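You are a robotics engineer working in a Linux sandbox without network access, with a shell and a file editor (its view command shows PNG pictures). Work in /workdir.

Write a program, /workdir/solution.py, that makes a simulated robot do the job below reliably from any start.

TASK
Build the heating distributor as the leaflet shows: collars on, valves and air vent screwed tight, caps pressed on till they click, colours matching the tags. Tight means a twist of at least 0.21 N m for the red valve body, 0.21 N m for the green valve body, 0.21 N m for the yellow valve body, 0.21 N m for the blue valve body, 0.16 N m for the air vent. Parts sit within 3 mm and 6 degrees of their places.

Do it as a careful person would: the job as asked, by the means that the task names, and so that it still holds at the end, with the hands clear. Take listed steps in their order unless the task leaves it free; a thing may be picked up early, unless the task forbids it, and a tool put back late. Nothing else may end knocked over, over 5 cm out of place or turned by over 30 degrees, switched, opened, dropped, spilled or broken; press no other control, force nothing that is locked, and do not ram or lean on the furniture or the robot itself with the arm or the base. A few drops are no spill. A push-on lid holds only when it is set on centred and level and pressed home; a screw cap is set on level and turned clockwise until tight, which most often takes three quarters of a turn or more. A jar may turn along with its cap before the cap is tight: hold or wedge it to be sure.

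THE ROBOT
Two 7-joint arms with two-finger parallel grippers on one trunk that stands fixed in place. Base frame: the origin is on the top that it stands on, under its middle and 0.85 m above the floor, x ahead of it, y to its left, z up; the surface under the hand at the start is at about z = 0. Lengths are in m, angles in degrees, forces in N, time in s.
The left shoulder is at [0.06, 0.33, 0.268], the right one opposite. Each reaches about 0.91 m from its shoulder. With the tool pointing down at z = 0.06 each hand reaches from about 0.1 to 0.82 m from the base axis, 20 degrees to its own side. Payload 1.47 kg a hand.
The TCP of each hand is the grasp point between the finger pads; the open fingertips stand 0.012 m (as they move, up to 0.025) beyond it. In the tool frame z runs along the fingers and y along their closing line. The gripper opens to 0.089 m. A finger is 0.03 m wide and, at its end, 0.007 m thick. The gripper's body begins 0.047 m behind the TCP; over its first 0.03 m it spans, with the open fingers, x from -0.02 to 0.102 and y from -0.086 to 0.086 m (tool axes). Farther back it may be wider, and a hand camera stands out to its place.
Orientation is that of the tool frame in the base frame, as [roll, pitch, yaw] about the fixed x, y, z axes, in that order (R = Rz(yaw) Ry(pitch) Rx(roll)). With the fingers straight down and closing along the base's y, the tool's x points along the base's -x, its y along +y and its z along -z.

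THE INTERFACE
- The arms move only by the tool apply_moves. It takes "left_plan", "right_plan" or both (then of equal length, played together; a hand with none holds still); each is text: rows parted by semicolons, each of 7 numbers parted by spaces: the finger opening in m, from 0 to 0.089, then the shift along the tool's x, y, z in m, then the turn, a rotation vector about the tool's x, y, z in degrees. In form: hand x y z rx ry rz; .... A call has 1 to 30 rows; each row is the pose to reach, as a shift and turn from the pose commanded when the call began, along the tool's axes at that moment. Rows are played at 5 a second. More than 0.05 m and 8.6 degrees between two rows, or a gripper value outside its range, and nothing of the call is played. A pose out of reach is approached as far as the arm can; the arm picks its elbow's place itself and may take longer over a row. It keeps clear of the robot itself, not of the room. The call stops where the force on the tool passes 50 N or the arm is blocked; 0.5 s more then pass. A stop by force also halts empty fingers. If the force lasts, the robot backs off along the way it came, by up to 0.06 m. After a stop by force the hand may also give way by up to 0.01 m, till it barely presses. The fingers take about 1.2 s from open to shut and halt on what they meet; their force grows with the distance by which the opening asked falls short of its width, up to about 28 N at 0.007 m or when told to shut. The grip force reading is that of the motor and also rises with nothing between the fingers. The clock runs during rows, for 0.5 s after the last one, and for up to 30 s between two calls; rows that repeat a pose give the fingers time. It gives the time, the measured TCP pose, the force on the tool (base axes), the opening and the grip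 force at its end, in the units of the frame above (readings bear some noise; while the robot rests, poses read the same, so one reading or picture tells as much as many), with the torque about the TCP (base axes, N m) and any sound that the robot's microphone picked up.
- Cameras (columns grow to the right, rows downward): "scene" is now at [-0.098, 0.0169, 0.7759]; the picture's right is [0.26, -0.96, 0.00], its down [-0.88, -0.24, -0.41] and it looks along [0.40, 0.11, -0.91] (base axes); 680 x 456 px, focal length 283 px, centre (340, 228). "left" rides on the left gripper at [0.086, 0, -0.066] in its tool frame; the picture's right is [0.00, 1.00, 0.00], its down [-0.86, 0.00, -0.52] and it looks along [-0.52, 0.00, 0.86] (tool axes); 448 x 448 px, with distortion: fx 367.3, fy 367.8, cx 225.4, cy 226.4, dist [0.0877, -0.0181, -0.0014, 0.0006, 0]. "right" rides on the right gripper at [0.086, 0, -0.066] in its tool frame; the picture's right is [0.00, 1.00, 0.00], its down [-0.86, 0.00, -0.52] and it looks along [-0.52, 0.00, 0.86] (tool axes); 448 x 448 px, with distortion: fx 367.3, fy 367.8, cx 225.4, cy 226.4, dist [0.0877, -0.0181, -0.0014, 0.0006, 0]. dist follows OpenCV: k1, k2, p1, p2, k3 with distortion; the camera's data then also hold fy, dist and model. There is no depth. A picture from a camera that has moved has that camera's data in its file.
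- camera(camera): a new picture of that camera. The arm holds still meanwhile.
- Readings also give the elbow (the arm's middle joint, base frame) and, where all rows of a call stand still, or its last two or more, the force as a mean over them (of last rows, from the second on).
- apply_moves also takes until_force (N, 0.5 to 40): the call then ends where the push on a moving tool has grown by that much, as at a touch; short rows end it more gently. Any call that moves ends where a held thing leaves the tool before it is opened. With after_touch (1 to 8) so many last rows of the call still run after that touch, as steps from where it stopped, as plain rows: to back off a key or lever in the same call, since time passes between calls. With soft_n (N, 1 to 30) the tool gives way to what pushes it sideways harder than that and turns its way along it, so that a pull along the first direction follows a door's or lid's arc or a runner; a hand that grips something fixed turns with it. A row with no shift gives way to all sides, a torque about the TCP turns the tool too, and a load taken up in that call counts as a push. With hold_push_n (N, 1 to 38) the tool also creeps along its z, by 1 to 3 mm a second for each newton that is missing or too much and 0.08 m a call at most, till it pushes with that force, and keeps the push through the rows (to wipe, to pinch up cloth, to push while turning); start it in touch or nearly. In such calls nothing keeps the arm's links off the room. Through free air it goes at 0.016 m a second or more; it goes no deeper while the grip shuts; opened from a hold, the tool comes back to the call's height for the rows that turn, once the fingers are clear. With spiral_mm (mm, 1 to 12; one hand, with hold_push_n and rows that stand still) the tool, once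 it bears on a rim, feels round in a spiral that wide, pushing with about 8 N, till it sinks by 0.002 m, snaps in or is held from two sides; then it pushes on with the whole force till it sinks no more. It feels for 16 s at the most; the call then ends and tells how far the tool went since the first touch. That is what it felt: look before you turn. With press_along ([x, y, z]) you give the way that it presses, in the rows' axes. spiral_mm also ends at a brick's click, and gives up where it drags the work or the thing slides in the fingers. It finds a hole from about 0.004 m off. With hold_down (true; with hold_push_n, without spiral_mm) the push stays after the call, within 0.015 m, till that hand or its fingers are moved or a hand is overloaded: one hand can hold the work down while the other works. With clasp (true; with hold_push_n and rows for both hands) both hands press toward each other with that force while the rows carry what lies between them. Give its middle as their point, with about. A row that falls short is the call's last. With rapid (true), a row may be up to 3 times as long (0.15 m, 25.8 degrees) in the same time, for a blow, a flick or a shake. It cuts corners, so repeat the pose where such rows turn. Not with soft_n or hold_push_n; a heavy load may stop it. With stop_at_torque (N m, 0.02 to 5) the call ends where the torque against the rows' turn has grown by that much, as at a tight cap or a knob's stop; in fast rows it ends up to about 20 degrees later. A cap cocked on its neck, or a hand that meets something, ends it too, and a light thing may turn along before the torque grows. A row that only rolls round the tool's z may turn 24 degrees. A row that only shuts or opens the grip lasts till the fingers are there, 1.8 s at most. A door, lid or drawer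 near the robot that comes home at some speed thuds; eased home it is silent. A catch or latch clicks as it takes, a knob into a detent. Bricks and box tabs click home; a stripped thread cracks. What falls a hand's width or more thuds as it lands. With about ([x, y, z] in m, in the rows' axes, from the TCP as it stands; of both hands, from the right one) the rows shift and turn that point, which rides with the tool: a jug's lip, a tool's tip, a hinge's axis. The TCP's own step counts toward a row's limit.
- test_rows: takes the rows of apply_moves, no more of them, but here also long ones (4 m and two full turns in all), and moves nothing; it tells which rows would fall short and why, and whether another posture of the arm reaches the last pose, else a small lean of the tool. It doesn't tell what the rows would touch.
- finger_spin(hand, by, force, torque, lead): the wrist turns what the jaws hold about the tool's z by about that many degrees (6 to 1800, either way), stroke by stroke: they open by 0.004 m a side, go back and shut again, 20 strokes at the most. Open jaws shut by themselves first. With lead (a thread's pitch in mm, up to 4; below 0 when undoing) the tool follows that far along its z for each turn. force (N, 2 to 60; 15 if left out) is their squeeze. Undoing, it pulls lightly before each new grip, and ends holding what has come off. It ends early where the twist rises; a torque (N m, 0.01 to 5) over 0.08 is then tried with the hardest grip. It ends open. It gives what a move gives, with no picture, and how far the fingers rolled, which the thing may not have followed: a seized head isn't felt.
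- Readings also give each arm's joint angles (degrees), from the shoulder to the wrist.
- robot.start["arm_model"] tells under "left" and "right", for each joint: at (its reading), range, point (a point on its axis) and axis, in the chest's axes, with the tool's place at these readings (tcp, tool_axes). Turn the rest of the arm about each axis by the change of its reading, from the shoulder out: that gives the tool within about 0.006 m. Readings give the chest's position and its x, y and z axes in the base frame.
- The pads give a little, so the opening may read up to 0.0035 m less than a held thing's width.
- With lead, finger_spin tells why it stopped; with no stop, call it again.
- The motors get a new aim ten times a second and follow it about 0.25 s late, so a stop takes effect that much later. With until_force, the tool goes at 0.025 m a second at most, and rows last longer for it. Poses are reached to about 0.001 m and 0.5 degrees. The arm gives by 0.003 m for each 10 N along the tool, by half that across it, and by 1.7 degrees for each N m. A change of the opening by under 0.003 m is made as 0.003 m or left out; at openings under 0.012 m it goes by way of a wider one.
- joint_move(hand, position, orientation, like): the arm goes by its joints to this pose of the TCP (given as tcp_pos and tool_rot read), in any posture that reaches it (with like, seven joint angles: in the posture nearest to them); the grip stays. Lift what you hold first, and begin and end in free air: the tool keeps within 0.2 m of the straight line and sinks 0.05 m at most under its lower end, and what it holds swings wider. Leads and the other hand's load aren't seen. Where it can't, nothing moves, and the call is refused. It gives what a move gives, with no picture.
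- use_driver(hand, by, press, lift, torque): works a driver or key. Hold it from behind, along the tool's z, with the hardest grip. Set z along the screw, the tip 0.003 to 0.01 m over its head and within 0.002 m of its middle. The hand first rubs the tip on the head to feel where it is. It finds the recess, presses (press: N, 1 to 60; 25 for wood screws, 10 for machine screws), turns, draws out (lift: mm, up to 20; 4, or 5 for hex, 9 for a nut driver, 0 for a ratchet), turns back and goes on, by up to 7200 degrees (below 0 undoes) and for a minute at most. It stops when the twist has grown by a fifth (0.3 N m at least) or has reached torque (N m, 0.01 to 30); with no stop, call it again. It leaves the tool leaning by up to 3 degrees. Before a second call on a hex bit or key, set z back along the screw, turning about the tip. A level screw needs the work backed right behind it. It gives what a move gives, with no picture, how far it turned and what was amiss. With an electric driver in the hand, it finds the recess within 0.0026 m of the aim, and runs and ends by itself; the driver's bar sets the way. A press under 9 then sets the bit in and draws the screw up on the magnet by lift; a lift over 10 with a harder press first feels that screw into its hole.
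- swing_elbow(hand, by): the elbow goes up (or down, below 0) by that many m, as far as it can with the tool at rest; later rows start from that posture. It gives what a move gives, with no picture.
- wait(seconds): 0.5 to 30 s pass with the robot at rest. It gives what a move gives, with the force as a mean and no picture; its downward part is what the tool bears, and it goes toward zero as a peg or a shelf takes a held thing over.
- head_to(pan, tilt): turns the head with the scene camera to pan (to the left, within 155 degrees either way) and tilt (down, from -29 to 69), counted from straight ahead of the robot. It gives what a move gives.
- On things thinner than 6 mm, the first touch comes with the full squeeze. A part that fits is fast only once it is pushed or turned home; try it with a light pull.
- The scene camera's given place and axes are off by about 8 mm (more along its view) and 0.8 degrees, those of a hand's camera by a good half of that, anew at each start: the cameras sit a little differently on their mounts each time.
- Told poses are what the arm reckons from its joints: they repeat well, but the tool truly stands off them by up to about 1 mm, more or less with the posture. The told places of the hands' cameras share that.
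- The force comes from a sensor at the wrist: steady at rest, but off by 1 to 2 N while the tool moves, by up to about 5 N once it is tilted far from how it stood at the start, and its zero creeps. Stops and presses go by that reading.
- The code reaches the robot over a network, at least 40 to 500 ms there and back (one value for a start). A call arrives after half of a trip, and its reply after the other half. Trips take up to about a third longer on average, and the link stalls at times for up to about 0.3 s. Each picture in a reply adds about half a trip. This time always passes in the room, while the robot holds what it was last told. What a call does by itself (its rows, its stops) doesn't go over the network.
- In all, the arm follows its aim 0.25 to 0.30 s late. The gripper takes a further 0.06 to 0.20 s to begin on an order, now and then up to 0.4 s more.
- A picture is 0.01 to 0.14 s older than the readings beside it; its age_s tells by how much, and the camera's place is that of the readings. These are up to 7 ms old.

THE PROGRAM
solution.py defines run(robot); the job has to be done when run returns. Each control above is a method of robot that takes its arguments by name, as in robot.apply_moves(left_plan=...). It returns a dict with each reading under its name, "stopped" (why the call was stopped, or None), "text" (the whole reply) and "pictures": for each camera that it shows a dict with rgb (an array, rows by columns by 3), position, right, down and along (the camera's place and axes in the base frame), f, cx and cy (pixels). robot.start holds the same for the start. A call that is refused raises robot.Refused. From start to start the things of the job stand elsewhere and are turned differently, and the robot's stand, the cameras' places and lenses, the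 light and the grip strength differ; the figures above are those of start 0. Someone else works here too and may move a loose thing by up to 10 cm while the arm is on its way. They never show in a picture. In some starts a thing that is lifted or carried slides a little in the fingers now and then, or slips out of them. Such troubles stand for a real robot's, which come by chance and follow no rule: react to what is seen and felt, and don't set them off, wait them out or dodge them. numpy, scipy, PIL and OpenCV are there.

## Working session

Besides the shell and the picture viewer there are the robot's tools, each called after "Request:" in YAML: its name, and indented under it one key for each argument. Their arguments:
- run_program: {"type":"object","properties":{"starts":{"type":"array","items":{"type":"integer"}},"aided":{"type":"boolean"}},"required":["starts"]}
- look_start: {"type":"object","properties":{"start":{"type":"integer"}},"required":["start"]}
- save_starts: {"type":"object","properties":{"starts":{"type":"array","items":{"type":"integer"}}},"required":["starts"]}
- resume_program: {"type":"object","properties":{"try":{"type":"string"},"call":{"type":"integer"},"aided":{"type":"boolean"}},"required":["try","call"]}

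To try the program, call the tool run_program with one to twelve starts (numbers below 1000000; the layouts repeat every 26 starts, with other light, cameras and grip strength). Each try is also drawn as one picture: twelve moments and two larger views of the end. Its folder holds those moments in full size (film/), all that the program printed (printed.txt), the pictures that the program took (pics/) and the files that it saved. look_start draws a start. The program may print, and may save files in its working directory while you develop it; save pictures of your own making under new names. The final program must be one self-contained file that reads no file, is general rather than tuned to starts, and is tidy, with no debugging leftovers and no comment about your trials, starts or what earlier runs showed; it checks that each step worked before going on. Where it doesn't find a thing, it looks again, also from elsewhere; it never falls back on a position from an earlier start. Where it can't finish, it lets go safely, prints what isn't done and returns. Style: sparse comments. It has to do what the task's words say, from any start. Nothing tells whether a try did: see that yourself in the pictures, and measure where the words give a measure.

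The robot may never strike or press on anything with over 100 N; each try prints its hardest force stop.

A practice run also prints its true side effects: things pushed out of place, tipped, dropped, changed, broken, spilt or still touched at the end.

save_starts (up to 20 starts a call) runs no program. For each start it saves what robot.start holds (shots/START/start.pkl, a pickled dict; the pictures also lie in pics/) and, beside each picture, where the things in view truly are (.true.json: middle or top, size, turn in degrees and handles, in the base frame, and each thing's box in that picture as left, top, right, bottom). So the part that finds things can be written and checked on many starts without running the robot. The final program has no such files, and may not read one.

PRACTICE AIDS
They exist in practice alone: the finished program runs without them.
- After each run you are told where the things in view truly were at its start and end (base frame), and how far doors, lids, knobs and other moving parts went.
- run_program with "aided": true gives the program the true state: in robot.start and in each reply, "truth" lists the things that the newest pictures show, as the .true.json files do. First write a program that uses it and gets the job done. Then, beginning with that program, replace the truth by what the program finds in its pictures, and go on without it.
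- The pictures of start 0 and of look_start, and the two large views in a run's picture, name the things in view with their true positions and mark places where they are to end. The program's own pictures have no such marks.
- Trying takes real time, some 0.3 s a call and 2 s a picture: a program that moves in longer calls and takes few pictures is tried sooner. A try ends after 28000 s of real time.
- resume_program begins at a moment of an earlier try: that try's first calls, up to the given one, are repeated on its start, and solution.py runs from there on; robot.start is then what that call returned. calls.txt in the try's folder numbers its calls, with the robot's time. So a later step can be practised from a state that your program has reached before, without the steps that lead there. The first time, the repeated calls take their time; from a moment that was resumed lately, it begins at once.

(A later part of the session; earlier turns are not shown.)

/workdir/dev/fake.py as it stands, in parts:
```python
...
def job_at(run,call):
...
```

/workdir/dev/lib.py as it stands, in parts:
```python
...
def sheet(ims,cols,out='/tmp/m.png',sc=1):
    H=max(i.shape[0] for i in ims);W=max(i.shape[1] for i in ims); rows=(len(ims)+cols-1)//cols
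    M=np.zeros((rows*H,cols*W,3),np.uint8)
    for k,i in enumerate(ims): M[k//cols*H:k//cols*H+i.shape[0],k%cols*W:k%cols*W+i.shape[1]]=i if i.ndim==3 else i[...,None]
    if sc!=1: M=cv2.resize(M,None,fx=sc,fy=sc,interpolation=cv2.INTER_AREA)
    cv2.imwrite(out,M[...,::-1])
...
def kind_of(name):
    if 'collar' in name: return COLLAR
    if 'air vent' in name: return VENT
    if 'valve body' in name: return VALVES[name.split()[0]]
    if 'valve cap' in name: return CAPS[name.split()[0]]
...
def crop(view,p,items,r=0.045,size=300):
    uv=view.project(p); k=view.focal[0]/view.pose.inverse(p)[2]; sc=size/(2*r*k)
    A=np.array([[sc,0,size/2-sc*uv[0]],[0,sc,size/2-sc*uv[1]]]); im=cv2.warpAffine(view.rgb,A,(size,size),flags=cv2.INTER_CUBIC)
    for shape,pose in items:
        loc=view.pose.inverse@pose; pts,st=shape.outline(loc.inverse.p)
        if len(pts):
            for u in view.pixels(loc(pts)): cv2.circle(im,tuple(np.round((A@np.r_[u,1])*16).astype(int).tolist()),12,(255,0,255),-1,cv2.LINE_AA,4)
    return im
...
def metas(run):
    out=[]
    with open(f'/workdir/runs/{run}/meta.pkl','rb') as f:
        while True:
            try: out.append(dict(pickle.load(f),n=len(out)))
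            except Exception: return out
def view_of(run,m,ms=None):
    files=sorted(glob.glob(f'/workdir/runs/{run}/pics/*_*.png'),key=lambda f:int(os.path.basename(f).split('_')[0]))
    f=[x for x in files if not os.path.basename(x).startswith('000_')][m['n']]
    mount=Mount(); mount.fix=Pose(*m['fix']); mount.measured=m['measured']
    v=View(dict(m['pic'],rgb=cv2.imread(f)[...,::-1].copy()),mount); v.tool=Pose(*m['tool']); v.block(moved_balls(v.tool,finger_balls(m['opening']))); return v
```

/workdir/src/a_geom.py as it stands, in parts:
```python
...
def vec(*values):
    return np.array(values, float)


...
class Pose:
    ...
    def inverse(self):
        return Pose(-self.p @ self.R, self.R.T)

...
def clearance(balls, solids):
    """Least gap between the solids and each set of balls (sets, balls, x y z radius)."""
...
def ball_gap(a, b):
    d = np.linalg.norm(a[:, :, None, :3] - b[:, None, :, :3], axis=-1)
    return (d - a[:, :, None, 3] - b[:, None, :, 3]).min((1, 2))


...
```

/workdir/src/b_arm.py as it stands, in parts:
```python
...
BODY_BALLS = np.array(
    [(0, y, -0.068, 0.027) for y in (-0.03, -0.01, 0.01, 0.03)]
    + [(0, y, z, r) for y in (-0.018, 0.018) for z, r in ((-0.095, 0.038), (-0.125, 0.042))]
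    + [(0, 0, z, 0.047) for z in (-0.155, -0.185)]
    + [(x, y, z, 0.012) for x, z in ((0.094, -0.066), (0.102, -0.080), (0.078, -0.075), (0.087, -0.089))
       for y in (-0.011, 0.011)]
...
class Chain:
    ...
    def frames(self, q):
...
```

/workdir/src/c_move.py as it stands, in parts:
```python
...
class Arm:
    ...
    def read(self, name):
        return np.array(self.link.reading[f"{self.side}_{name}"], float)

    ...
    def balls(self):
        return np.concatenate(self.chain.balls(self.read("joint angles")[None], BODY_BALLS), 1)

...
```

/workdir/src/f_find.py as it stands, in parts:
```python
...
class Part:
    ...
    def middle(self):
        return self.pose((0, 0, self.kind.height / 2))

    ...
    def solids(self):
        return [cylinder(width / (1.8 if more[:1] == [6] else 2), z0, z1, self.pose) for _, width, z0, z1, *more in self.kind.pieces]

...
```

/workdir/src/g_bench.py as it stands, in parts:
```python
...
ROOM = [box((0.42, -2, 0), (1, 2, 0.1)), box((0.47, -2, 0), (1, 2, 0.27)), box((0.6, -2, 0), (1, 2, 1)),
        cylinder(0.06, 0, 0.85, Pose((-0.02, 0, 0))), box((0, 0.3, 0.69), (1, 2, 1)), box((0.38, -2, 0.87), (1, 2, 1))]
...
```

Request:
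run_program:
  starts: [1,7,3,16]
  aided: true

```text
start 1: the program ran to its end; ended at 2086 s after 1239 calls; force stops 2, the hardest at 166 N; side effects: none; picture: runs/018_start1/film.png
truly, at the start (base frame, m): distributor bar middle [0.262, 0.067, 0.044], turned 48.0 degrees; seal collar middle [0.235, 0.526, 0.009], turned -73.0 degrees; seal collar middle [0.248, 0.449, 0.009], turned -77.0 degrees; seal collar middle [0.269, 0.347, 0.009], turned 73.0 degrees; seal collar middle [0.24, 0.299, 0.009], turned -91.0 degrees; red valve body middle [0.338, 0.393, 0.018], turned 68.0 degrees; red valve cap middle [0.223, -0.263, 0.017], turned 109.0 degrees; green valve body middle [0.323, 0.499, 0.028], turned -91.0 degrees; green valve cap middle [0.337, -0.334, 0.017], turned -151.0 degrees; yellow valve body middle [0.32, 0.298, 0.028], turned -91.0 degrees; yellow valve cap middle [0.287, -0.187, 0.017], turned 87.0 degrees; blue valve body middle [0.33, 0.447, 0.018], turned 111.0 degrees; blue valve cap middle [0.29, -0.379, 0.017], turned -99.0 degrees; air vent middle [0.231, -0.175, 0.019], turned -4.0 degrees; canister lever middle [0.429, -0.063, 0.062], turned to 0.0 degrees (shut 0.0, open 45.0); camping stove knob middle [0.435, -0.12, 0.05], turned to 0.0 degrees (shut 0.0, open 150.0)
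truly, at the end (base frame, m): distributor bar middle [0.262, 0.067, 0.044], turned 48.0 degrees; seal collar middle [0.276, 0.082, 0.071], turned -42.0 degrees; red valve body middle [0.199, -0.003, 0.105], turned -30.0 degrees; red valve cap middle [0.223, -0.263, 0.017], turned 109.0 degrees; green valve body middle [0.237, 0.04, 0.099], turned -166.0 degrees; green valve cap middle [0.337, -0.334, 0.017], turned -151.0 degrees; yellow valve body middle [0.276, 0.083, 0.105], turned 127.0 degrees; yellow valve cap middle [0.287, -0.187, 0.017], turned 87.0 degrees; blue valve body middle [0.314, 0.126, 0.099], turned 66.0 degrees; blue valve cap middle [0.29, -0.379, 0.017], turned -99.0 degrees; air vent middle [0.231, -0.175, 0.019], turned -4.0 degrees; leaflet middle [0.277, -0.678, 0.133], turned -90.0 degrees; rice cooker cancel button middle [0.49, 0.451, 0.075], slid to -0.0 (shut 0.0, open 0.003); rice cooker cook button middle [0.49, 0.379, 0.075], slid to -0.0 (shut 0.0, open 0.003); lid lock handle middle [0.647, 0.415, 0.248], turned to 0.0 degrees (shut 0.0, open 90.0); small grey tray middle [0.282, 0.399, 0.006], turned -91.0 degrees
truly, parts that move: canister lever turns from 0 (shut) to 45 (open) degrees: 0 at the start, 0 to 0 on the way, 0 at the end; camping stove knob turns from 0 (shut) to 150 (open) degrees: 0 at the start, 0 to 0 on the way, 0 at the end; rice cooker cancel button slides from 0 (shut) to 3 (open) mm: -0 at the start, -0 to -0 on the way, -0 at the end; kitchen scale tare button slides from 0 (shut) to 2 (open) mm: -0 at the start, -0 to -0 on the way, -0 at the end; rice cooker cook button slides from 0 (shut) to 3 (open) mm: -0 at the start, -0 to -0 on the way, -0 at the end; lid lock handle turns from 0 (shut) to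 90 (open) degrees: 0 at the start, 0 to 0 on the way, 0 at the end; rice cooker lid turns from 0 (shut) to 92 (open) degrees: -0 at the start, -0 to -0 on the way, -0 at the end
the yellow valve does not get tight; trying again
the red valve does not get tight; trying again
the left arm was stopped on its way; trying again
the left arm was stopped on its way; trying again
the left arm was stopped on its way; trying again
no clear way for the left arm; trying again
the left arm was stopped on its way; trying again
the left arm was stopped on its way; trying again
Not done: red valve, yellow valve, air vent, red cap, green cap, yellow cap, blue cap

start 7: the program ran to its end; ended at 2267 s after 1217 calls; force stops 1, the hardest at 92 N; side effects: none; picture: runs/018_start7/film.png
truly, at the start (base frame, m): distributor bar middle [0.248, 0.022, 0.044], turned -32.0 degrees; seal collar middle [0.241, 0.482, 0.009], turned 7.0 degrees; seal collar middle [0.251, 0.434, 0.009], turned -91.0 degrees; seal collar middle [0.25, 0.367, 0.009], turned -91.0 degrees; seal collar middle [0.249, 0.3, 0.009], turned -91.0 degrees; red valve body middle [0.327, 0.354, 0.018], turned 135.0 degrees; red valve cap middle [0.285, -0.183, 0.017], turned -116.0 degrees; green valve body middle [0.344, 0.399, 0.018], turned -106.0 degrees; green valve cap middle [0.27, -0.259, 0.017], turned -143.0 degrees; yellow valve body middle [0.25, 0.526, 0.018], turned 86.0 degrees; yellow valve cap middle [0.205, -0.245, 0.017], turned -25.0 degrees; blue valve body middle [0.297, 0.407, 0.018], turned 90.0 degrees; blue valve cap middle [0.29, -0.393, 0.017], turned 20.0 degrees; air vent middle [0.293, -0.341, 0.019], turned 108.0 degrees; canister lever middle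 [0.429, -0.063, 0.062], turned to 0.0 degrees (shut 0.0, open 45.0); noodle pot middle [0.58, 0.065, 0.151], turned -90.0 degrees
truly, at the end (base frame, m): distributor bar middle [0.247, 0.023, 0.044], turned -32.0 degrees; red valve body middle [0.166, 0.074, 0.105], turned 15.0 degrees; red valve cap middle [0.285, -0.183, 0.017], turned -116.0 degrees; green valve body middle [0.215, 0.043, 0.099], turned 32.0 degrees; green valve cap middle [0.27, -0.259, 0.017], turned -143.0 degrees; yellow valve body middle [0.264, 0.012, 0.105], turned -15.0 degrees; yellow valve cap middle [0.205, -0.245, 0.017], turned -25.0 degrees; blue valve body middle [0.313, -0.019, 0.099], turned 33.0 degrees; blue valve cap middle [0.29, -0.393, 0.017], turned 20.0 degrees; air vent middle [0.293, -0.341, 0.019], turned 108.0 degrees; leaflet middle [0.263, -0.67, 0.133], turned -91.0 degrees; rice cooker cancel button middle [0.49, 0.451, 0.075], slid to -0.0 (shut 0.0, open 0.003); rice cooker cook button middle [0.49, 0.379, 0.075], slid to -0.0 (shut 0.0, open 0.003); lid lock handle middle [0.647, 0.415, 0.248], turned to 0.0 degrees (shut 0.0, open 90.0); small grey tray middle [0.291, 0.401, 0.006], turned -91.0 degrees; rice paddle middle [0.435, 0.437, 0.005], turned -86.0 degrees
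truly, parts that move: canister lever turns from 0 (shut) to 45 (open) degrees: 0 at the start, 0 to 0 on the way, 0 at the end; rice cooker cancel button slides from 0 (shut) to 3 (open) mm: -0 at the start, -0 to -0 on the way, -0 at the end; kitchen scale tare button slides from 0 (shut) to 2 (open) mm: -0 at the start, -0 to -0 on the way, -0 at the end; camping stove knob turns from 0 (shut) to 150 (open) degrees: 0 at the start, 0 to 0 on the way, 0 at the end; rice cooker cook button slides from 0 (shut) to 3 (open) mm: -0 at the start, -0 to -0 on the way, -0 at the end; rice cooker lid turns from 0 (shut) to 92 (open) degrees: -0 at the start, -0 to -0 on the way, -0 at the end; lid lock handle turns from 0 (shut) to 90 (open) degrees: 0 at the start, 0 to 0 on the way, 0 at the end
the yellow valve does not get tight; trying again
joint_move was refused: it found no way there; nothing moved; trying again
the red valve does not get tight; trying again
the left arm was stopped on its way; trying again
the left arm was stopped on its way; trying again
the left arm was stopped on its way; trying again
the left arm was stopped on its way; trying again
the left arm was stopped on its way; trying again
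Not done: red valve, yellow valve, air vent, red cap, green cap, yellow cap, blue cap

start 3: the program ran to its end; ended at 340 s after 143 calls; force stops 0; side effects: none; picture: runs/018_start3/film.png
truly, at the start (base frame, m): distributor bar middle [0.262, 0.03, 0.044], turned 13.0 degrees; seal collar middle [0.255, 0.448, 0.009], turned 32.0 degrees; seal collar middle [0.234, 0.353, 0.009], turned -89.0 degrees; seal collar middle [0.277, 0.291, 0.009], turned -132.0 degrees; red valve body middle [0.301, 0.343, 0.018], turned -78.0 degrees; red valve cap middle [0.351, -0.205, 0.017], turned -63.0 degrees; green valve body middle [0.348, 0.463, 0.018], turned 30.0 degrees; green valve cap middle [0.244, -0.298, 0.017], turned -73.0 degrees; yellow valve body middle [0.335, 0.3, 0.028], turned -85.0 degrees; yellow valve cap middle [0.235, -0.243, 0.017], turned 77.0 degrees; blue valve body middle [0.273, 0.509, 0.018], turned -8.0 degrees; blue valve cap middle [0.295, -0.194, 0.017], turned 121.0 degrees; air vent middle [0.294, -0.374, 0.019], turned 119.0 degrees; canister lever middle [0.429, -0.063, 0.062], turned to 0.0 degrees (shut 0.0, open 45.0); camping stove knob middle [0.435, -0.12, 0.05], turned to 0.0 degrees (shut 0.0, open 150.0); canister cover middle [0.598, -0.12, 0.083], turned to -0.0 degrees (shut 0.0, open 88.0)
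truly, at the end (base frame, m): distributor bar middle [0.262, 0.03, 0.044], turned 13.0 degrees; seal collar middle [0.209, 0.513, 0.009], turned 109.0 degrees; seal collar middle [0.282, 0.035, 0.071], turned -45.0 degrees; seal collar middle [0.17, 0.009, 0.071], turned -91.0 degrees; seal collar middle [0.227, 0.022, 0.071], turned -179.0 degrees; red valve body middle [0.301, 0.343, 0.018], turned -78.0 degrees; red valve cap middle [0.351, -0.205, 0.017], turned -63.0 degrees; green valve body middle [0.348, 0.463, 0.018], turned 27.0 degrees; green valve cap middle [0.244, -0.298, 0.017], turned -73.0 degrees; yellow valve body middle [0.347, 0.328, 0.028], turned -85.0 degrees; yellow valve cap middle [0.235, -0.243, 0.017], turned 77.0 degrees; blue valve body middle [0.294, 0.175, 0.014], turned -148.0 degrees; blue valve cap middle [0.295, -0.194, 0.017], turned 121.0 degrees; air vent middle [0.294, -0.374, 0.019], turned 119.0 degrees; leaflet middle [0.296, -0.682, 0.133], turned -90.0 degrees; noodle block middle [0.52, -0.53, 0.041], turned -80.0 degrees
truly, parts that move: canister lever turns from 0 (shut) to 45 (open) degrees: 0 at the start, 0 to 0 on the way, 0 at the end; camping stove knob turns from 0 (shut) to 150 (open) degrees: 0 at the start, 0 to 0 on the way, 0 at the end; canister cover turns from 0 (shut) to 88 (open) degrees: -0 at the start, -0 to -0 on the way, -0 at the end; rice cooker cancel button slides from 0 (shut) to 3 (open) mm: -0 at the start, -0 to -0 on the way, -0 at the end; kitchen scale tare button slides from 0 (shut) to 2 (open) mm: -0 at the start, -0 to -0 on the way, -0 at the end; rice cooker cook button slides from 0 (shut) to 3 (open) mm: -0 at the start, -0 to -0 on the way, -0 at the end
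the fingers met something at the blue valve; trying again
the fingers can't get at the collar; trying again
the fingers can't get at the collar; trying again
the fingers can't get at the collar; trying again
the fingers met something at the collar; trying again
the fingers met something at the collar; trying again
the fingers can't get at the collar; trying again
the fingers can't get at the collar; trying again
Not done: collar, red valve, green valve, yellow valve, blue valve, air vent, red cap, green cap, yellow cap, blue cap

start 16: the program ran to its end; ended at 2254 s after 1436 calls; force stops 0; side effects: pressed on wt rack with the arm or base; picture: runs/018_start16/film.png
truly, at the start (base frame, m): distributor bar middle [0.255, 0.066, 0.044], turned 163.0 degrees; seal collar middle [0.248, 0.527, 0.009], turned -101.0 degrees; seal collar middle [0.228, 0.382, 0.009], turned -65.0 degrees; seal collar middle [0.21, 0.329, 0.009], turned -101.0 degrees; red valve body middle [0.301, 0.38, 0.028], turned -101.0 degrees; red valve cap middle [0.213, -0.276, 0.017], turned -80.0 degrees; green valve body middle [0.344, 0.49, 0.018], turned 119.0 degrees; green valve cap middle [0.272, -0.28, 0.017], turned 91.0 degrees; yellow valve body middle [0.308, 0.305, 0.018], turned -79.0 degrees; yellow valve cap middle [0.337, -0.296, 0.017], turned 42.0 degrees; blue valve body middle [0.286, 0.464, 0.018], turned 143.0 degrees; blue valve cap middle [0.311, -0.197, 0.017], turned -102.0 degrees; air vent middle [0.251, -0.134, 0.019], turned -88.0 degrees; canister lever middle [0.429, -0.013, 0.062], turned to 0.0 degrees (shut 0.0, open 45.0); camping stove knob middle [0.435, -0.07, 0.05], turned to 0.0 degrees (shut 0.0, open 150.0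); noodle pot middle [0.58, 0.115, 0.151], turned -90.0 degrees
truly, at the end (base frame, m): distributor bar middle [0.243, 0.073, 0.044], turned 162.0 degrees; seal collar middle [0.278, 0.062, 0.071], turned 122.0 degrees; seal collar middle [0.334, 0.044, 0.071], turned -97.0 degrees; seal collar middle [0.223, 0.08, 0.071], turned -174.0 degrees; red valve body middle [0.333, 0.044, 0.099], turned -131.0 degrees; red valve cap middle [0.213, -0.276, 0.017], turned -80.0 degrees; green valve body middle [0.278, 0.062, 0.105], turned -5.0 degrees; green valve cap middle [0.272, -0.28, 0.017], turned 91.0 degrees; yellow valve body middle [0.223, 0.08, 0.099], turned 25.0 degrees; yellow valve cap middle [0.337, -0.296, 0.017], turned 42.0 degrees; blue valve body middle [0.168, 0.097, 0.105], turned 46.0 degrees; blue valve cap middle [0.311, -0.197, 0.017], turned -102.0 degrees; air vent middle [0.251, -0.134, 0.019], turned -88.0 degrees; leaflet middle [0.285, -0.627, 0.133], turned -92.0 degrees; rice cooker cancel button middle [0.49, 0.501, 0.075], slid to -0.0 (shut 0.0, open 0.003); rice cooker cook button middle [0.49, 0.429, 0.075], slid to -0.0 (shut 0.0, open 0.003)
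truly, parts that move: canister lever turns from 0 (shut) to 45 (open) degrees: 0 at the start, 0 to 0 on the way, 0 at the end; camping stove knob turns from 0 (shut) to 150 (open) degrees: 0 at the start, 0 to 0 on the way, 0 at the end; rice cooker cancel button slides from 0 (shut) to 3 (open) mm: -0 at the start, -0 to -0 on the way, -0 at the end; rice cooker cook button slides from 0 (shut) to 3 (open) mm: -0 at the start, -0 to -0 on the way, -0 at the end; kitchen scale tare button slides from 0 (shut) to 2 (open) mm: -0 at the start, -0 to -0 on the way, -0 at the end; rice cooker lid turns from 0 (shut) to 92 (open) degrees: -0 at the start, -0 to -0 on the way, -0 at the end
the blue valve does not get tight; trying again
the green valve does not get tight; trying again
the left arm was stopped on its way; trying again
no clear way for the left arm; trying again
the left arm was stopped on its way; trying again
the left arm was stopped on its way; trying again
the left arm was stopped on its way; trying again
no clear way for the left arm; trying again
Not done: green valve, blue valve, air vent, red cap, green cap, yellow cap, blue cap
```

```bash
cd /workdir; for s in 1 7 16; do echo "== $s"; grep "valve\|twists\|HEARD\|put\|TROUBLE" runs/018_start$s/log.txt | grep -v "^parts\|hover" | cut -c1-150 | head -24; done
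```

```text
== 1
   held green valve [(0.72, [0.2, -0.6, 0.3, -1.0, -0.5]), (0.72, [0.4, -0.6, -0.1, -2.3, -0.4])] 
   set_on green valve x -0.037 (0, 0) touched True foot 0.0813 aim [0.2368 0.0404 0.    ]
      twists [-0.15, 0.33, 0.3, 0.26, 0.29, 0.25, 0.24, 0.22, 0.2, 0.18, 0.14, 0.12, 0.09, 0.05, -0.01, -0.07, -0.06, -0.09, -0.16, -0.17, 0.23, 0.57]
   inspect green valve edge 0.88 paint 1.0 dz -1.8
   put 90 at [0.295 0.487 0.028] tool z [ 0.53 -0.62 -0.58] cost 43
   held yellow valve [(0.65, [-1.0, -0.4, 0.2, -0.1, -3.7]), (0.69, [-2.8, -0.5, 2.5, 1.8, -3.6])] SLIP
   set_on yellow valve x 0.021 (0, 0) touched True foot 0.0837 aim [0.2755 0.0836 0.    ]
TROUBLE the yellow valve does not get tight call 553
   held blue valve [(0.69, [0.5, 0.6, 0.3, -0.3, 5.8]), (0.76, [-1.4, 0.5, 2.7, 1.6, 5.4])] SLIP
   set_on blue valve x 0.079 (0, 0) touched True foot 0.0788 aim [0.3149 0.1262 0.    ]
      twists [-0.31, 0.56] w 0.0281
   inspect blue valve edge 0.87 paint 1.0 dz -1.5
   put 0 at [0.295 0.487 0.018] tool z [ 0.  0. -1.] cost 14
   put 90 at [0.295 0.437 0.028] tool z [ 0.25 -0.78 -0.58] cost 33
   held red valve [(0.65, [0.2, 1.0, 0.4, -0.7, -1.0]), (0.72, [0.3, 1.0, 0.4, -2.9, -1.0])] 
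   set_on red valve x -0.095 (0, 0) touched True foot 0.0821 aim [ 0.1983 -0.0018  0.    ]
TROUBLE the red valve does not get tight call 955
TROUBLE the left arm was stopped on its way call 1002
TROUBLE the left arm was stopped on its way call 1055
TROUBLE the left arm was stopped on its way call 1164
TROUBLE no clear way for the left arm call 1203
TROUBLE the left arm was stopped on its way call 1226
TROUBLE the left arm was stopped on its way call 1238
== 7
   put 90 at [0.27  0.171 0.023] tool z [-0.31 -0.76 -0.57] cost 33
   held yellow valve [(0.7, [-1.1, -0.3, 0.0, 0.2, 0.5]), (0.74, [-2.6, -0.3, 2.0, 2.1, 0.4])] 
   set_on yellow valve x 0.021 (0, 0) touched True foot 0.0851 aim [0.2661 0.0106 0.    ]
TROUBLE the yellow valve does not get tight call 487
   put 90 at [0.27  0.196 0.023] tool z [-0.28 -0.77 -0.58] cost 25
   held blue valve [(0.68, [0.1, -0.5, 0.2, -0.1, 54.2]), (0.73, [-1.6, -0.5, 2.5, 1.9, 54.4])] SLIP
   set_on blue valve x 0.079 (0, 0) touched True foot 0.0807 aim [ 0.3158 -0.0204  0.    ]
      twists [-0.12, 0.42] w 0.032
   inspect blue valve edge 0.76 paint 0.9 dz -1.6
   put 90 at [0.27  0.146 0.024] tool z [-0.23 -0.79 -0.57] cost 36
TROUBLE joint_move was refused: it found no way there; nothing moved call 583
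   put 0 at [0.295 0.421 0.018] tool z [ 0.23 -0.53 -0.82] cost 8
   held green valve [(0.67, [1.5, 1.4, 0.4, -1.1, 7.4]), (0.69, [1.0, 1.4, 1.0, -1.5, 6.4])] 
   set_on green valve x -0.037 (0, 0) touched True foot 0.0809 aim [0.217  0.0402 0.    ]
      twists [-0.01, 0.07, 0.14, 0.43] w 0.0281
   inspect green valve edge 0.82 paint 0.96 dz -1.6
   put 90 at [0.295 0.171 0.024] tool z [-0.23 -0.79 -0.57] cost 27
   held red valve [(0.69, [-0.5, -0.1, 0.1, -0.9, 1.4]), (0.69, [-0.5, -0.1, 1.0, 5.6, 1.5])] 
   set_on red valve x -0.095 (0, 0) touched True foot 0.0854 aim [0.1671 0.0706 0.    ]
   set_on red valve x -0.095 (2, 0) touched True foot 0.0923 aim [0.1671 0.0706 0.    ]
   held red valve [(0.24, [1.9, -0.3, 0.3, -0.1, 34.2]), (0.76, [1.7, -0.2, 8.7, -1.7, 0.2])] SLIP
   set_on red valve x -0.095 (0, 0) touched True foot 0.0821 aim [0.1663 0.0734 0.    ]
TROUBLE the red valve does not get tight call 980
TROUBLE the left arm was stopped on its way call 1005
== 16
   put 0 at [0.27  0.217 0.005] tool z [-0. -0. -1.] cost 12
   put 0 at [ 0.22  -0.033  0.005] tool z [-0.  0. -1.] cost 35
   held red valve [(0.61, [0.8, 1.4, 0.3, -0.8, -4.8]), (0.64, [0.9, 1.5, 0.3, -2.1, -4.6])] 
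   set_on red valve x -0.095 (0, 0) touched True foot 0.0809 aim [0.3453 0.0375 0.    ]
      twists [-0.34, 0.53] w 0.0281
   inspect red valve edge 0.82 paint 0.95 dz -1.9
   put 90 at [0.27  0.467 0.027] tool z [ 0.66 -0.49 -0.58] cost 38
   held blue valve [(0.65, [0.3, -0.8, 0.5, -0.6, -5.2]), (0.71, [-2.2, -0.7, 3.6, 1.7, -5.6])] SLIP
   set_on blue valve x 0.079 (0, 0) touched True foot 0.0789 aim [0.1791 0.0896 0.    ]
TROUBLE the blue valve does not get tight call 612
   put 90 at [0.295 0.492 0.027] tool z [ 0.13 -0.81 -0.58] cost 25
   held green valve [(0.74, [0.1, -0.4, 0.2, 0.2, 3.2]), (0.8, [-2.1, -0.3, 3.1, 1.8, 3.2])] SLIP
   set_on green valve x -0.037 (0, 0) touched True foot 0.0778 aim [0.2887 0.0556 0.    ]
   held green valve [(0.71, [1.1, 0.2, 0.1, 0.5, 2.6]), (0.73, [0.1, 0.2, 1.5, 2.4, 2.6])] 
   set_on green valve x -0.037 (0, 0) touched True foot 0.0846 aim [0.2864 0.0569 0.    ]
TROUBLE the green valve does not get tight call 974
TROUBLE the left arm was stopped on its way call 988
   put 0 at [0.27  0.492 0.027] tool z [ 0.13 -0.81 -0.58] cost 11
   held yellow valve [(0.53, [0.8, -1.1, -0.0, 0.0, 0.9]), (0.66, [-1.8, -1.0, 3.9, 1.4, 1.1])] SLIP
   set_on yellow valve x 0.021 (0, 0) touched True foot 0.0773 aim [0.2306 0.0726 0.    ]
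   held yellow valve [(0.61, [0.7, 0.2, -0.1, 0.6, -1.1]), (0.65, [0.1, 0.3, 0.6, 3.4, -0.7])] SLIP
   set_on yellow valve x 0.021 (0, 0) touched True foot 0.0787 aim [0.2226 0.0796 0.    ]
      twists [0.05, 0.05, 0.24, 0.28, 0.22, 0.22, 0.19, 0.15, 0.13, 0.11, 0.08, 0.04, 0.01, -0.03, -0.07, -0.09, -0.21, -0.18, 0.23, 0.4] w 0.0281
   inspect yellow valve edge 0.81 paint 1.0 dz -2.7
```

```bash
cd /workdir; n=$(grep -n "set_on yellow" runs/018_start1/log.txt | head -1 | cut -d: -f1); sed -n "$((n-5)),$((n+12))p" runs/018_start1/log.txt | cut -c1-130; grep -n "stop_at_torque" runs/018_start1/raw.txt | cut -d: -f1 | tr '\n' ' ' | cut -c1-200
```

```text
t 401.0 call 194 [2, 2, 2, 2, 0, 2, 0, 0, 0, 0, 0, 0, 0]
   hover yellow valve [(0.74, [0.3, -3.2, 0.0])]
   grasp [0.3211 0.2983 0.0275] [0. 0. 1.] toll 0 room 7.0 open 0.041 tilt 0 False
   held yellow valve [(0.65, [-1.0, -0.4, 0.2, -0.1, -3.7]), (0.69, [-2.8, -0.5, 2.5, 1.8, -3.6])] SLIP
   bar [0.8  0.53 0.35] moved [ 0.1 -0.2]
   set_on yellow valve x 0.021 (0, 0) touched True foot 0.0837 aim [0.2755 0.0836 0.    ]
   stroke 110 of 110 stopped False T [ 0.13  0.08 -0.02] F [-2.   1.9 -0.5] z 0.1297 total 110
   stroke 0 of 0 stopped False T [ 0.01  0.09 -0.02] F [-2.7 -1.8  2.6] z 0.1281 total 140
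   stroke 0 of 0 stopped False T [ 0.02  0.05 -0.03] F [-5.   0.6  5.8] z 0.1292 total 170
   stroke 0 of 0 stopped False T [ 0.02  0.14 -0.02] F [-4.1 -1.3  5.1] z 0.128 total 200
   stroke 0 of 0 stopped False T [-0.01  0.23 -0.04] F [-4.7 -0.2  8.3] z 0.128 total 230
   stroke 0 of 0 stopped False T [0.05 0.15 0.02] F [-5.6 -0.2 10. ] z 0.128 total 260
   stroke 0 of 0 stopped False T [-0.05  0.2   0.01] F [-7.5  1.1 14.5] z 0.1279 total 290
   stroke 0 of 0 stopped False T [0.   0.1  0.02] F [-4.6 -0.8  3.4] z 0.1272 total 320
   stroke 0 of 0 stopped False T [0.03 0.03 0.  ] F [-3.5 -2.2  2.4] z 0.1282 total 350
   stroke 0 of 0 stopped False T [ 0.05  0.02 -0.02] F [-3.5 -2.2  2.5] z 0.1282 total 380
   stroke 0 of 0 stopped False T [ 0.1   0.   -0.04] F [-4.4 -0.2  3.3] z 0.1284 total 410
   stroke 0 of 0 stopped False T [ 0.07 -0.01 -0.03] F [-4.7  0.   3.2] z 0.1281 total 440
128 134 139 144 149 215 572 578 583 590 595 650 
```

```bash
cd /workdir; sed -n '206,222p' runs/018_start1/raw.txt | sed -E 's/.*-> //' | cut -c1-190; grep -n "stopped" runs/018_start1/raw.txt | grep joint_move | cut -c1-520; grep -n "stopped" runs/018_start7/raw.txt runs/018_start16/raw.txt | grep joint_move | sed -E 's/\{.*\} ->//' | cut -c1-420 | head -8
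```

```text
t 424.8 [0.3211, 0.2981, 0.1953] [179.9, -0.1, -40.0] [-0.4, -0.5, -0.7] [0.04, -0.05, -0.03] 0.0269 [-22.7, -46.3, 26.4, 156.7, 20.4, 67.7, -51.8] []
t 426.3 [0.275, 0.0827, 0.1956] [-179.7, 0.0, -70.0] [-0.4, 0.1, -0.7] [-0.03, -0.06, -0.01] 0.0269 [-4.2, -39.5, 47.5, 145.8, 30.6, 66.4, -47.3] []
t 426.3 [0.275, 0.0827, 0.1956] [-179.7, 0.0, -70.0] [-0.4, 0.1, -0.7] [-0.03, -0.06, -0.01] 0.0269 [-4.2, -39.5, 47.5, 145.8, 30.6, 66.4, -47.3] 
t 428.3 [0.2772, 0.0808, 0.1851] [179.9, 1.5, -69.9] [0.1, -0.6, -0.9] [0.07, 0.03, -0.01] 0.0269 [-5.7, -36.9, 49.9, 145.2, 29.5, 65.2, -46.1] []
t 429.3 [0.2763, 0.0797, 0.186] [-179.9, 2.0, -70.4] [0.2, -0.7, -1.1] [0.08, 0.03, -0.02] 0.0269 [-5.8, -36.7, 50.3, 144.7, 29.0, 65.6, -46.0] []
t 432.0 [0.2761, 0.0798, 0.1433] [-180.0, 2.0, -70.4] [0.0, -0.3, -1.5] [0.02, 0.0, 0.0] 0.0269 [-6.7, -32.2, 55.0, 149.0, 30.3, 56.8, -45.3] []
t 433.0 [0.2764, 0.0799, 0.1425] [-180.0, 1.5, -69.9] [0.0, -0.5, -1.0] [0.06, 0.01, -0.02] 0.0269 [-6.5, -32.3, 54.7, 149.3, 30.8, 56.3, -45.3] []
t 435.4 [0.2762, 0.0802, 0.1313] [179.9, 1.5, -69.8] [-0.3, 0.0, -1.0] [0.01, 0.03, 0.0] 0.0269 [-7.8, -31.3, 56.9, 150.2, 31.7, 54.1, -45.6] ["stopped in row 8 (left hand): the force on the
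t 436.4 [0.2763, 0.0803, 0.1301] [179.9, 1.5, -69.9] [-0.1, 0.2, -0.6] [0.03, 0.01, 0.0] 0.0269 [-7.9, -31.1, 57.0, 150.3, 31.7, 53.9, -45.5] []
t 438.2 [0.2762, 0.0808, 0.1297] [178.5, -1.1, -179.9] [-2.0, 1.9, -0.5] [0.13, 0.08, -0.02] 0.0269 [13.1, -21.1, 36.3, 151.3, 16.2, 49.1, -143.5] []
t 439.6 [0.2762, 0.08, 0.1303] [178.4, -0.6, -179.9] [0.0, -0.3, -0.2] [0.02, 0.0, -0.01] 0.0355 [13.1, -21.4, 36.7, 151.4, 16.0, 48.8, -143.1] []
t 443.3 [0.2768, 0.0798, 0.1306] [179.9, -1.8, 120.3] [-0.6, -1.1, 0.3] [0.13, -0.09, -0.02] 0.0355 [-31.3, -66.3, 71.6, 146.0, 60.3, 81.0, 121.9] []
t 444.3 [0.2755, 0.0839, 0.1283] [179.8, 0.0, 120.4] [0.2, -0.1, 0.3] [-0.01, 0.04, 0.0] 0.0355 [-29.6, -66.8, 70.8, 148.3, 61.8, 79.7, 121.1] []
t 445.9 [0.2744, 0.0833, 0.1281] [-179.9, 0.2, 120.3] [-3.3, -1.3, 1.0] [0.0, 0.06, -0.03] 0.0269 [-29.4, -66.7, 70.7, 148.4, 62.0, 79.7, 121.0] []
t 446.9 [0.2744, 0.0833, 0.1281] [-179.9, 0.2, 120.3] [-2.7, -1.8, 2.6] [0.01, 0.09, -0.02] 0.0269 [-29.4, -66.7, 70.7, 148.4, 62.0, 79.7, 121.0] []
t 448.8 [0.2744, 0.0833, 0.1281] [-179.9, 0.2, 120.3] [0.1, -0.2, 0.1] [0.01, 0.03, -0.01] 0.036 [-29.3, -66.7, 70.7, 148.4, 62.0, 79.7, 121.0] []
t 449.8 [0.2762, 0.0846, 0.1271] [-179.9, 0.2, 120.2] [0.0, -0.1, 0.3] [-0.02, 0.0, 0.0] 0.036 [-29.7, -66.5, 70.9, 148.5, 62.0, 79.4, 120.6] []
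1002:1002 joint_move {'hand': 'left', 'position': [0.311, 0.893, 0.462], 'orientation': [-179.993, -16.16, 34.999]} -> t 1590.7 [0.3703, 0.8275, 0.4195] [173.2, -8.3, 30.5] [0.2, 0.0, 0.7] [-0.03, 0.01, 0.0] 0.0388 [-34.2, 35.1, -58.1, 49.0, 42.1, 106.8, -43.2] ['the left wrist leant on something, up to 85 N', 'stopped (left hand): the arm was blocked; the commanded pose is now the measured one']
1055:1055 joint_move {'hand': 'left', 'position': [0.2, 0.58, 0.53], 'orientation': [179.993, -0.006, 140.0]} -> t 1705.7 [0.2319, 0.7237, 0.4161] [-178.6, 0.0, 155.1] [-0.5, -0.9, -2.2] [0.02, -0.09, 0.0] 0.0388 [-42.0, -6.2, -22.3, 91.9, -2.4, 95.2, 90.7] ['the left wrist leant on something, up to 141 N', 'hardest press of base, trunk or arm so far: 38 N', 'stopped (left hand): the arm was blocked; the commanded pose is now the measured one']
1164:1164 joint_move {'hand': 'left', 'position': [0.2, 0.58, 0.53], 'orientation': [-179.99, -0.008, -20.0]} -> t 1928.8 [0.2429, 0.7164, 0.4174] [-179.5, -4.1, -37.3] [0.6, 0.4, 0.7] [-0.09, 0.05, 0.0] 0.0388 [-76.7, -7.1, 8.7, 93.4, 5.1, 94.2, -105.0] ['the left wrist leant on something, up to 14 N', 'hardest press of base, trunk or arm so far: 38 N', 'stopped (left hand): the force on the tool passed its limit at 166 N (the readings are from after the stop); the commanded pose is now the measured one']
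1226:1226 joint_move {'hand': 'left', 'position': [0.184, 0.883, 0.463], 'orientation': [179.991, -21.154, 154.998]} -> t 2059.0 [0.2103, 0.8287, 0.4062] [-163.4, -10.6, 133.5] [0.9, -0.7, -0.5] [0.09, 0.13, -0.03] 0.0388 [-36.7, 30.3, -49.4, 55.5, 4.3, 110.2, 53.1] ['the left forearm leant on something, up to 49 N', 'hardest press of base, trunk or arm so far: 38 N', 'stopped (left hand): the arm was blocked (forearm on something outside); the commanded pose is now the measured one']
1238:1238 joint_move {'hand': 'left', 'position': [0.287, 0.632, 0.512], 'orientation': [179.97, -6.252, -60.057]} -> t 2083.7 [0.2921, 0.6583, 0.4158] [-179.8, -6.1, -58.3] [0.3, 0.0, 0.1] [-0.01, 0.02, 0.02] 0.0388 [-10.2, -14.3, -40.0, 96.7, -3.2, 96.0, -107.7] ['the left wrist leant on something, up to 25 N', 'hardest press of base, trunk or arm so far: 38 N', 'stopped (left hand): the force on the tool passed its limit at 113 N (the readings are from after the stop); the commanded pose is now the measured one'
runs/018_start7/raw.txt:1005:1005 joint_move  t 1805.1 [0.2977, 0.6137, 0.417] [179.2, -1.1, -98.7] [-0.2, -0.6, 0.2] [0.09, -0.02, 0.01] 0.0387 [21.5, -32.2, -48.1, 101.6, -23.3, 101.6, -124.9] ['the left forearm leant on something, up to 28 N', 'stopped (left hand): the arm was blocked; the commanded pose is now the measured one']
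runs/018_start7/raw.txt:1035:1035 joint_move  t 1868.9 [0.2982, 0.6106, 0.4176] [178.6, 0.2, -19.1] [-0.3, -0.7, 0.5] [0.12, -0.04, 0.01] 0.0387 [7.6, -26.1, -41.3, 102.4, -16.3, 98.6, -51.8] ['the left forearm leant on something, up to 24 N', 'stopped (left hand): the arm was blocked; the commanded pose is now the measured one']
runs/018_start7/raw.txt:1093:1093 joint_move  t 2002.3 [0.2976, 0.6126, 0.4177] [-179.3, -0.6, -178.8] [-0.1, -0.4, 0.4] [0.06, -0.01, 0.0] 0.0387 [15.1, -29.5, -44.9, 102.4, -20.3, 99.7, 152.0] ['the left forearm leant on something, up to 22 N', 'stopped (left hand): the force on the tool passed its limit at 92 N (the readings are from after the stop); the commanded pose is now the measured one']
runs/018_start7/raw.txt:1188:1188 joint_move  t 2202.9 [0.1965, 0.5898, 0.4176] [179.7, 0.8, 21.0] [-0.1, 0.2, 0.0] [-0.03, -0.01, 0.0] 0.0387 [10.6, -49.5, -36.8, 111.8, -28.5, 109.8, -4.3] ['the left forearm leant on something, up to 75 N', 'stopped (left hand): the arm was blocked; the commanded pose is now the measured one']
runs/018_start7/raw.txt:1216:1216 joint_move  t 2265.1 [0.2974, 0.6131, 0.4164] [178.1, -0.3, -58.6] [-0.3, 0.0, 0.2] [0.0, -0.05, 0.01] 0.0387 [24.8, -33.6, -49.4, 101.1, -24.8, 103.0, -83.2] ['the left forearm leant on something, up to 79 N', 'stopped (left hand): the arm was blocked; the commanded pose is now the measured one']
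runs/018_start16/raw.txt:988:988 joint_move  t 1509.9 [0.2715, 0.5041, 0.4606] [178.3, -54.0, -79.7] [0.6, -1.7, -0.6] [0.25, 0.05, -0.07] 0.0269 [-98.0, -7.6, 27.0, 95.2, 36.5, 137.3, -136.4] ['the left wrist leant on something, up to 169 N', 'hardest press of base, trunk or arm so far: 168 N', 'stopped (left hand): the arm was blocked (hand on something outside); the commanded pose is now the measured one']
runs/018_start16/raw.txt:1249:1249 joint_move  t 1890.6 [0.313, 0.5782, 0.4181] [-176.1, -22.7, -91.4] [0.8, -1.2, -0.1] [0.19, 0.11, -0.07] 0.0405 [-44.1, -8.6, -10.7, 94.6, 15.1, 110.1, -141.9] ['the left wrist leant on something, up to 147 N', 'hardest press of base, trunk or arm so far: 168 N', 'stopped (left hand): the arm was blocked; the commanded pose is now the measured one']
runs/018_start16/raw.txt:1267:1267 joint_move  t 1925.3 [0.1815, 0.8887, 0.4323] [-179.5, -21.4, 105.0] [0.5, 0.1, -0.2] [0.02, 0.07, -0.01] 0.0405 [-59.3, 6.0, -15.2, 83.0, -10.1, 73.2, 32.4] ['the left wrist leant on something, up to 56 N', 'hardest press of base, trunk or arm so far: 168 N', 'stopped (left hand): the arm was blocked; the commanded pose is now the measured one']
```

```bash
cd /workdir; cat > /tmp/a.py <<'EOF'
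exec(open('/workdir/dev/fake.py').read())
job,r,m=job_at('018_start1',208); arm=job.arms[0]; bench=job.bench
for q in ([-29.4,-66.7,70.7,148.4,62.0,79.7,121.0],):
    q=vec(*q)[None]; solids=bench.solids(0.021); links=arm.chain.balls(q,BODY_BALLS); A=np.concatenate(links[1:6],1)
    print([round(float(clearance(A,[s])[0]),3) for s in ROOM], (A[...,2]-A[...,3]).min(), ball_gap(np.concatenate(links[4:],1),np.concatenate(links[:2],1)), ball_gap(np.concatenate([A,links[6]],1),arm.other.balls))
    print([np.round(f[2][0],3).tolist() for f in arm.chain.frames(q)])
for q in ([-34.2,35.1,-58.1,49.0,42.1,106.8,-43.2],[-42.0,-6.2,-22.3,91.9,-2.4,95.2,90.7],[-76.7,-7.1,8.7,93.4,5.1,94.2,-105.0],[-36.7,30.3,-49.4,55.5,4.3,110.2,53.1],[-10.2,-14.3,-40.0,96.7,-3.2,96.0,-107.7],[21.5,-32.2,-48.1,101.6,-23.3,101.6,-124.9],[10.6,-49.5,-36.8,111.8,-28.5,109.8,-4.3],[-98.0,-7.6,27.0,95.2,36.5,137.3,-136.4],[-44.1,-8.6,-10.7,94.6,15.1,110.1,-141.9],[-59.3,6.0,-15.2,83.0,-10.1,73.2,32.4]):
    B=np.concatenate(arm.chain.balls(vec(*q)[None],BODY_BALLS),1)[0]; i=np.argmax(B[:,2]+B[:,3]); print(B[i].round(3), 'top',round(B[i,2]+B[i,3],3), 'gap',clearance(B[None],ROOM).round(3))
ims=[]
for run in ('018_start1','018_start16'):
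  for m in metas(run):
    if m['who']=='mount' and 'valve' in m['held'][0] and len(ims)<8:
        v=view_of(run,m); k=K[m['held'][0]]; p=v.tool@Pose(*m['held'][1]); t=[t for t in m['truth'] if kind_of(t['name']) is k]
        print(k.name, 'belief in tool',Part(k,Pose(*m['held'][1])).middle.round(4),'truth',[v.tool.inverse(vec(*x['centre'])).round(4) for x in t])
        ims.append(crop(v,Part(k,p).middle,[(k.shape,p)],0.036,400))
sheet(ims,4)
EOF
python3 /tmp/a.py
```

```text
[0.05, 0.05, 0.05, -0.024, 0.05, 0.05] 0.21200000000000002 [0.07911156] [0.21240789]
[[0.06, 0.33, 0.268], [0.06, 0.33, 0.268], [-0.175, 0.198, 0.384], [-0.144, 0.158, 0.4], [0.198, 0.085, 0.375], [0.198, 0.085, 0.375], [0.274, 0.084, 0.278]]
[0.359 0.745 0.671 0.046] top 0.717 gap [-0.027]
[0.202 0.661 0.665 0.05 ] top 0.715 gap [-0.025]
[0.254 0.632 0.668 0.046] top 0.714 gap [-0.024]
[0.282 0.771 0.648 0.05 ] top 0.698 gap [-0.008]
[0.273 0.584 0.67  0.046] top 0.716 gap [-0.026]
[0.233 0.584 0.666 0.05 ] top 0.716 gap [-0.026]
[0.13  0.56  0.666 0.05 ] top 0.716 gap [-0.026]
[0.244 0.644 0.684 0.046] top 0.73 gap [-0.04]
[0.297 0.584 0.683 0.046] top 0.729 gap [-0.039]
[0.207 0.803 0.662 0.05 ] top 0.712 gap [-0.022]
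green valve belief in tool [-0.0002  0.      0.0215] truth [array([-0.0016,  0.0004,  0.0212])]
yellow valve belief in tool [-0.0002  0.      0.0217] truth [array([-0.0003,  0.    ,  0.0216])]
blue valve belief in tool [0.0003 0.     0.0216] truth [array([-0.0008,  0.001 ,  0.0213])]
red valve belief in tool [-0.0002  0.      0.0215] truth [array([-0.0006,  0.0003,  0.0231])]
red valve belief in tool [-0.001   0.      0.0213] truth [array([0.0003, 0.0007, 0.0206])]
blue valve belief in tool [0.0006 0.     0.0219] truth [array([ 0.0001, -0.0005,  0.0216])]
green valve belief in tool [0.0003 0.     0.0215] truth [array([-0.0014, -0.0012,  0.0207])]
green valve belief in tool [-0.0018 -0.0003  0.0246] truth [array([-0.0011, -0.0003,  0.0216])]
```

View /tmp/m.png

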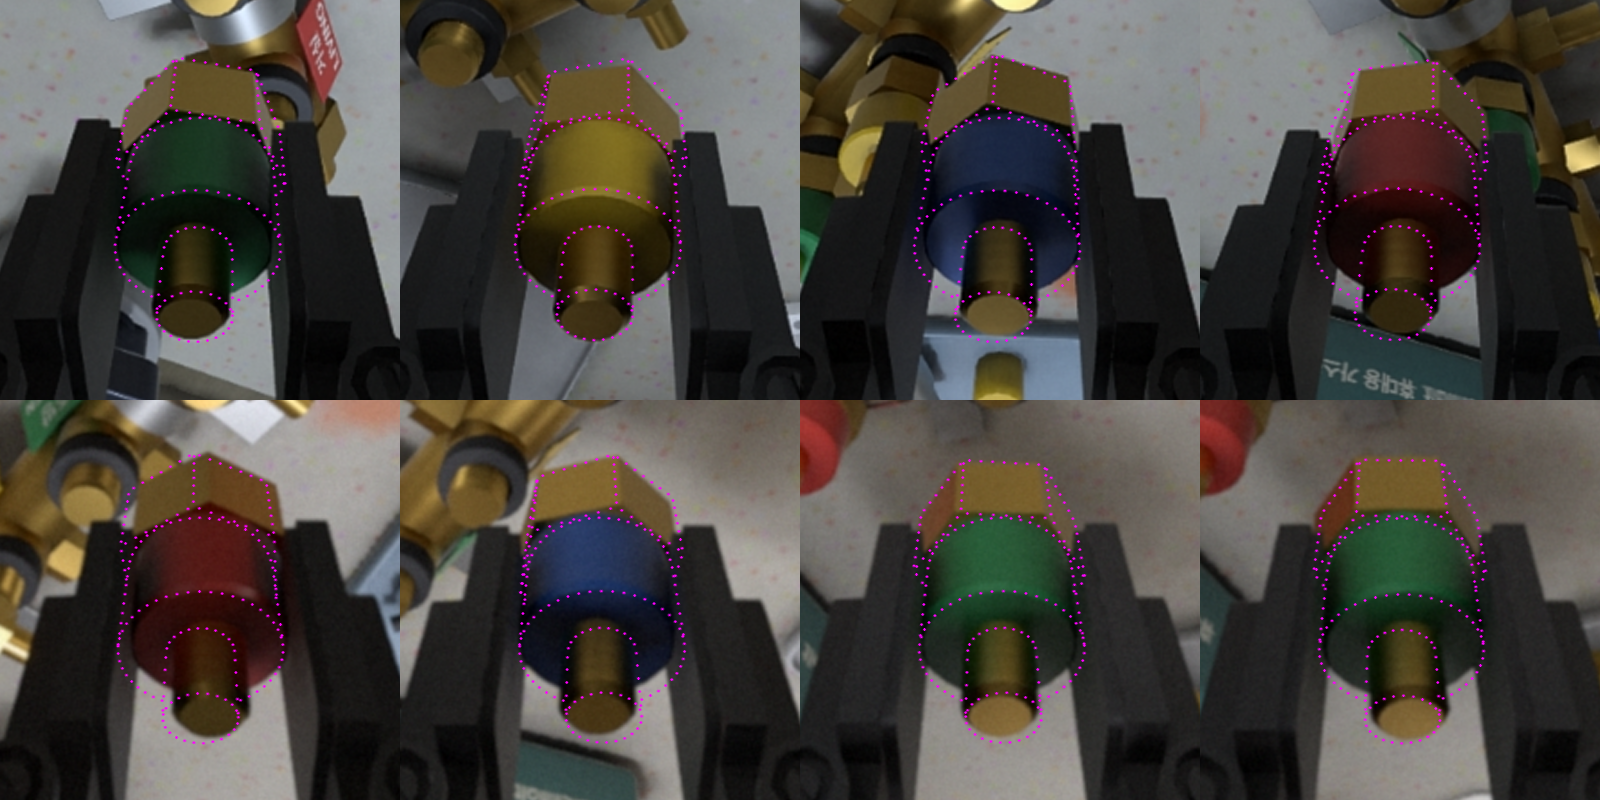

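```bash
cd /workdir; cat dev/t_dims2.py
```

```text
exec(open('/workdir/dev/lib.py').read())
from scipy.optimize import minimize
def score(shape,v,pose):
    f=edge_profiles(v,shape,v.pose.inverse@pose,np.linspace(-1.5,1.5,7))
    if not f: return 0
    w=np.exp(-0.5*(np.linspace(-1.5,1.5,7)/0.7)**2); return np.average((np.minimum(f[4],4)@w)/w.sum(),weights=f[3])
def fit_dims(make,d0,items):
    def inner(d):
        sh=make(d); return -sum(score(sh,v,p) for v,p in items)
    d=np.array(d0)
    for it in range(3):
        sh=make(d); new=[]
        for v,p in items:
            x=fit(sh,[v],lambda x:[v.pose.inverse@(p+vec(x[0],x[1],0))],(0.002,0.002),(3,2,1.3,1)); new.append((v,p+vec(x[0],x[1],0)))
        items[:]=new
        r=minimize(inner,d,method='Nelder-Mead',options=dict(initial_simplex=d+np.vstack([0*d,-0.5*np.eye(len(d))]),xatol=0.03,fatol=1e-3)); d=r.x
    return d.round(2),round(-r.fun/len(items),2)
```

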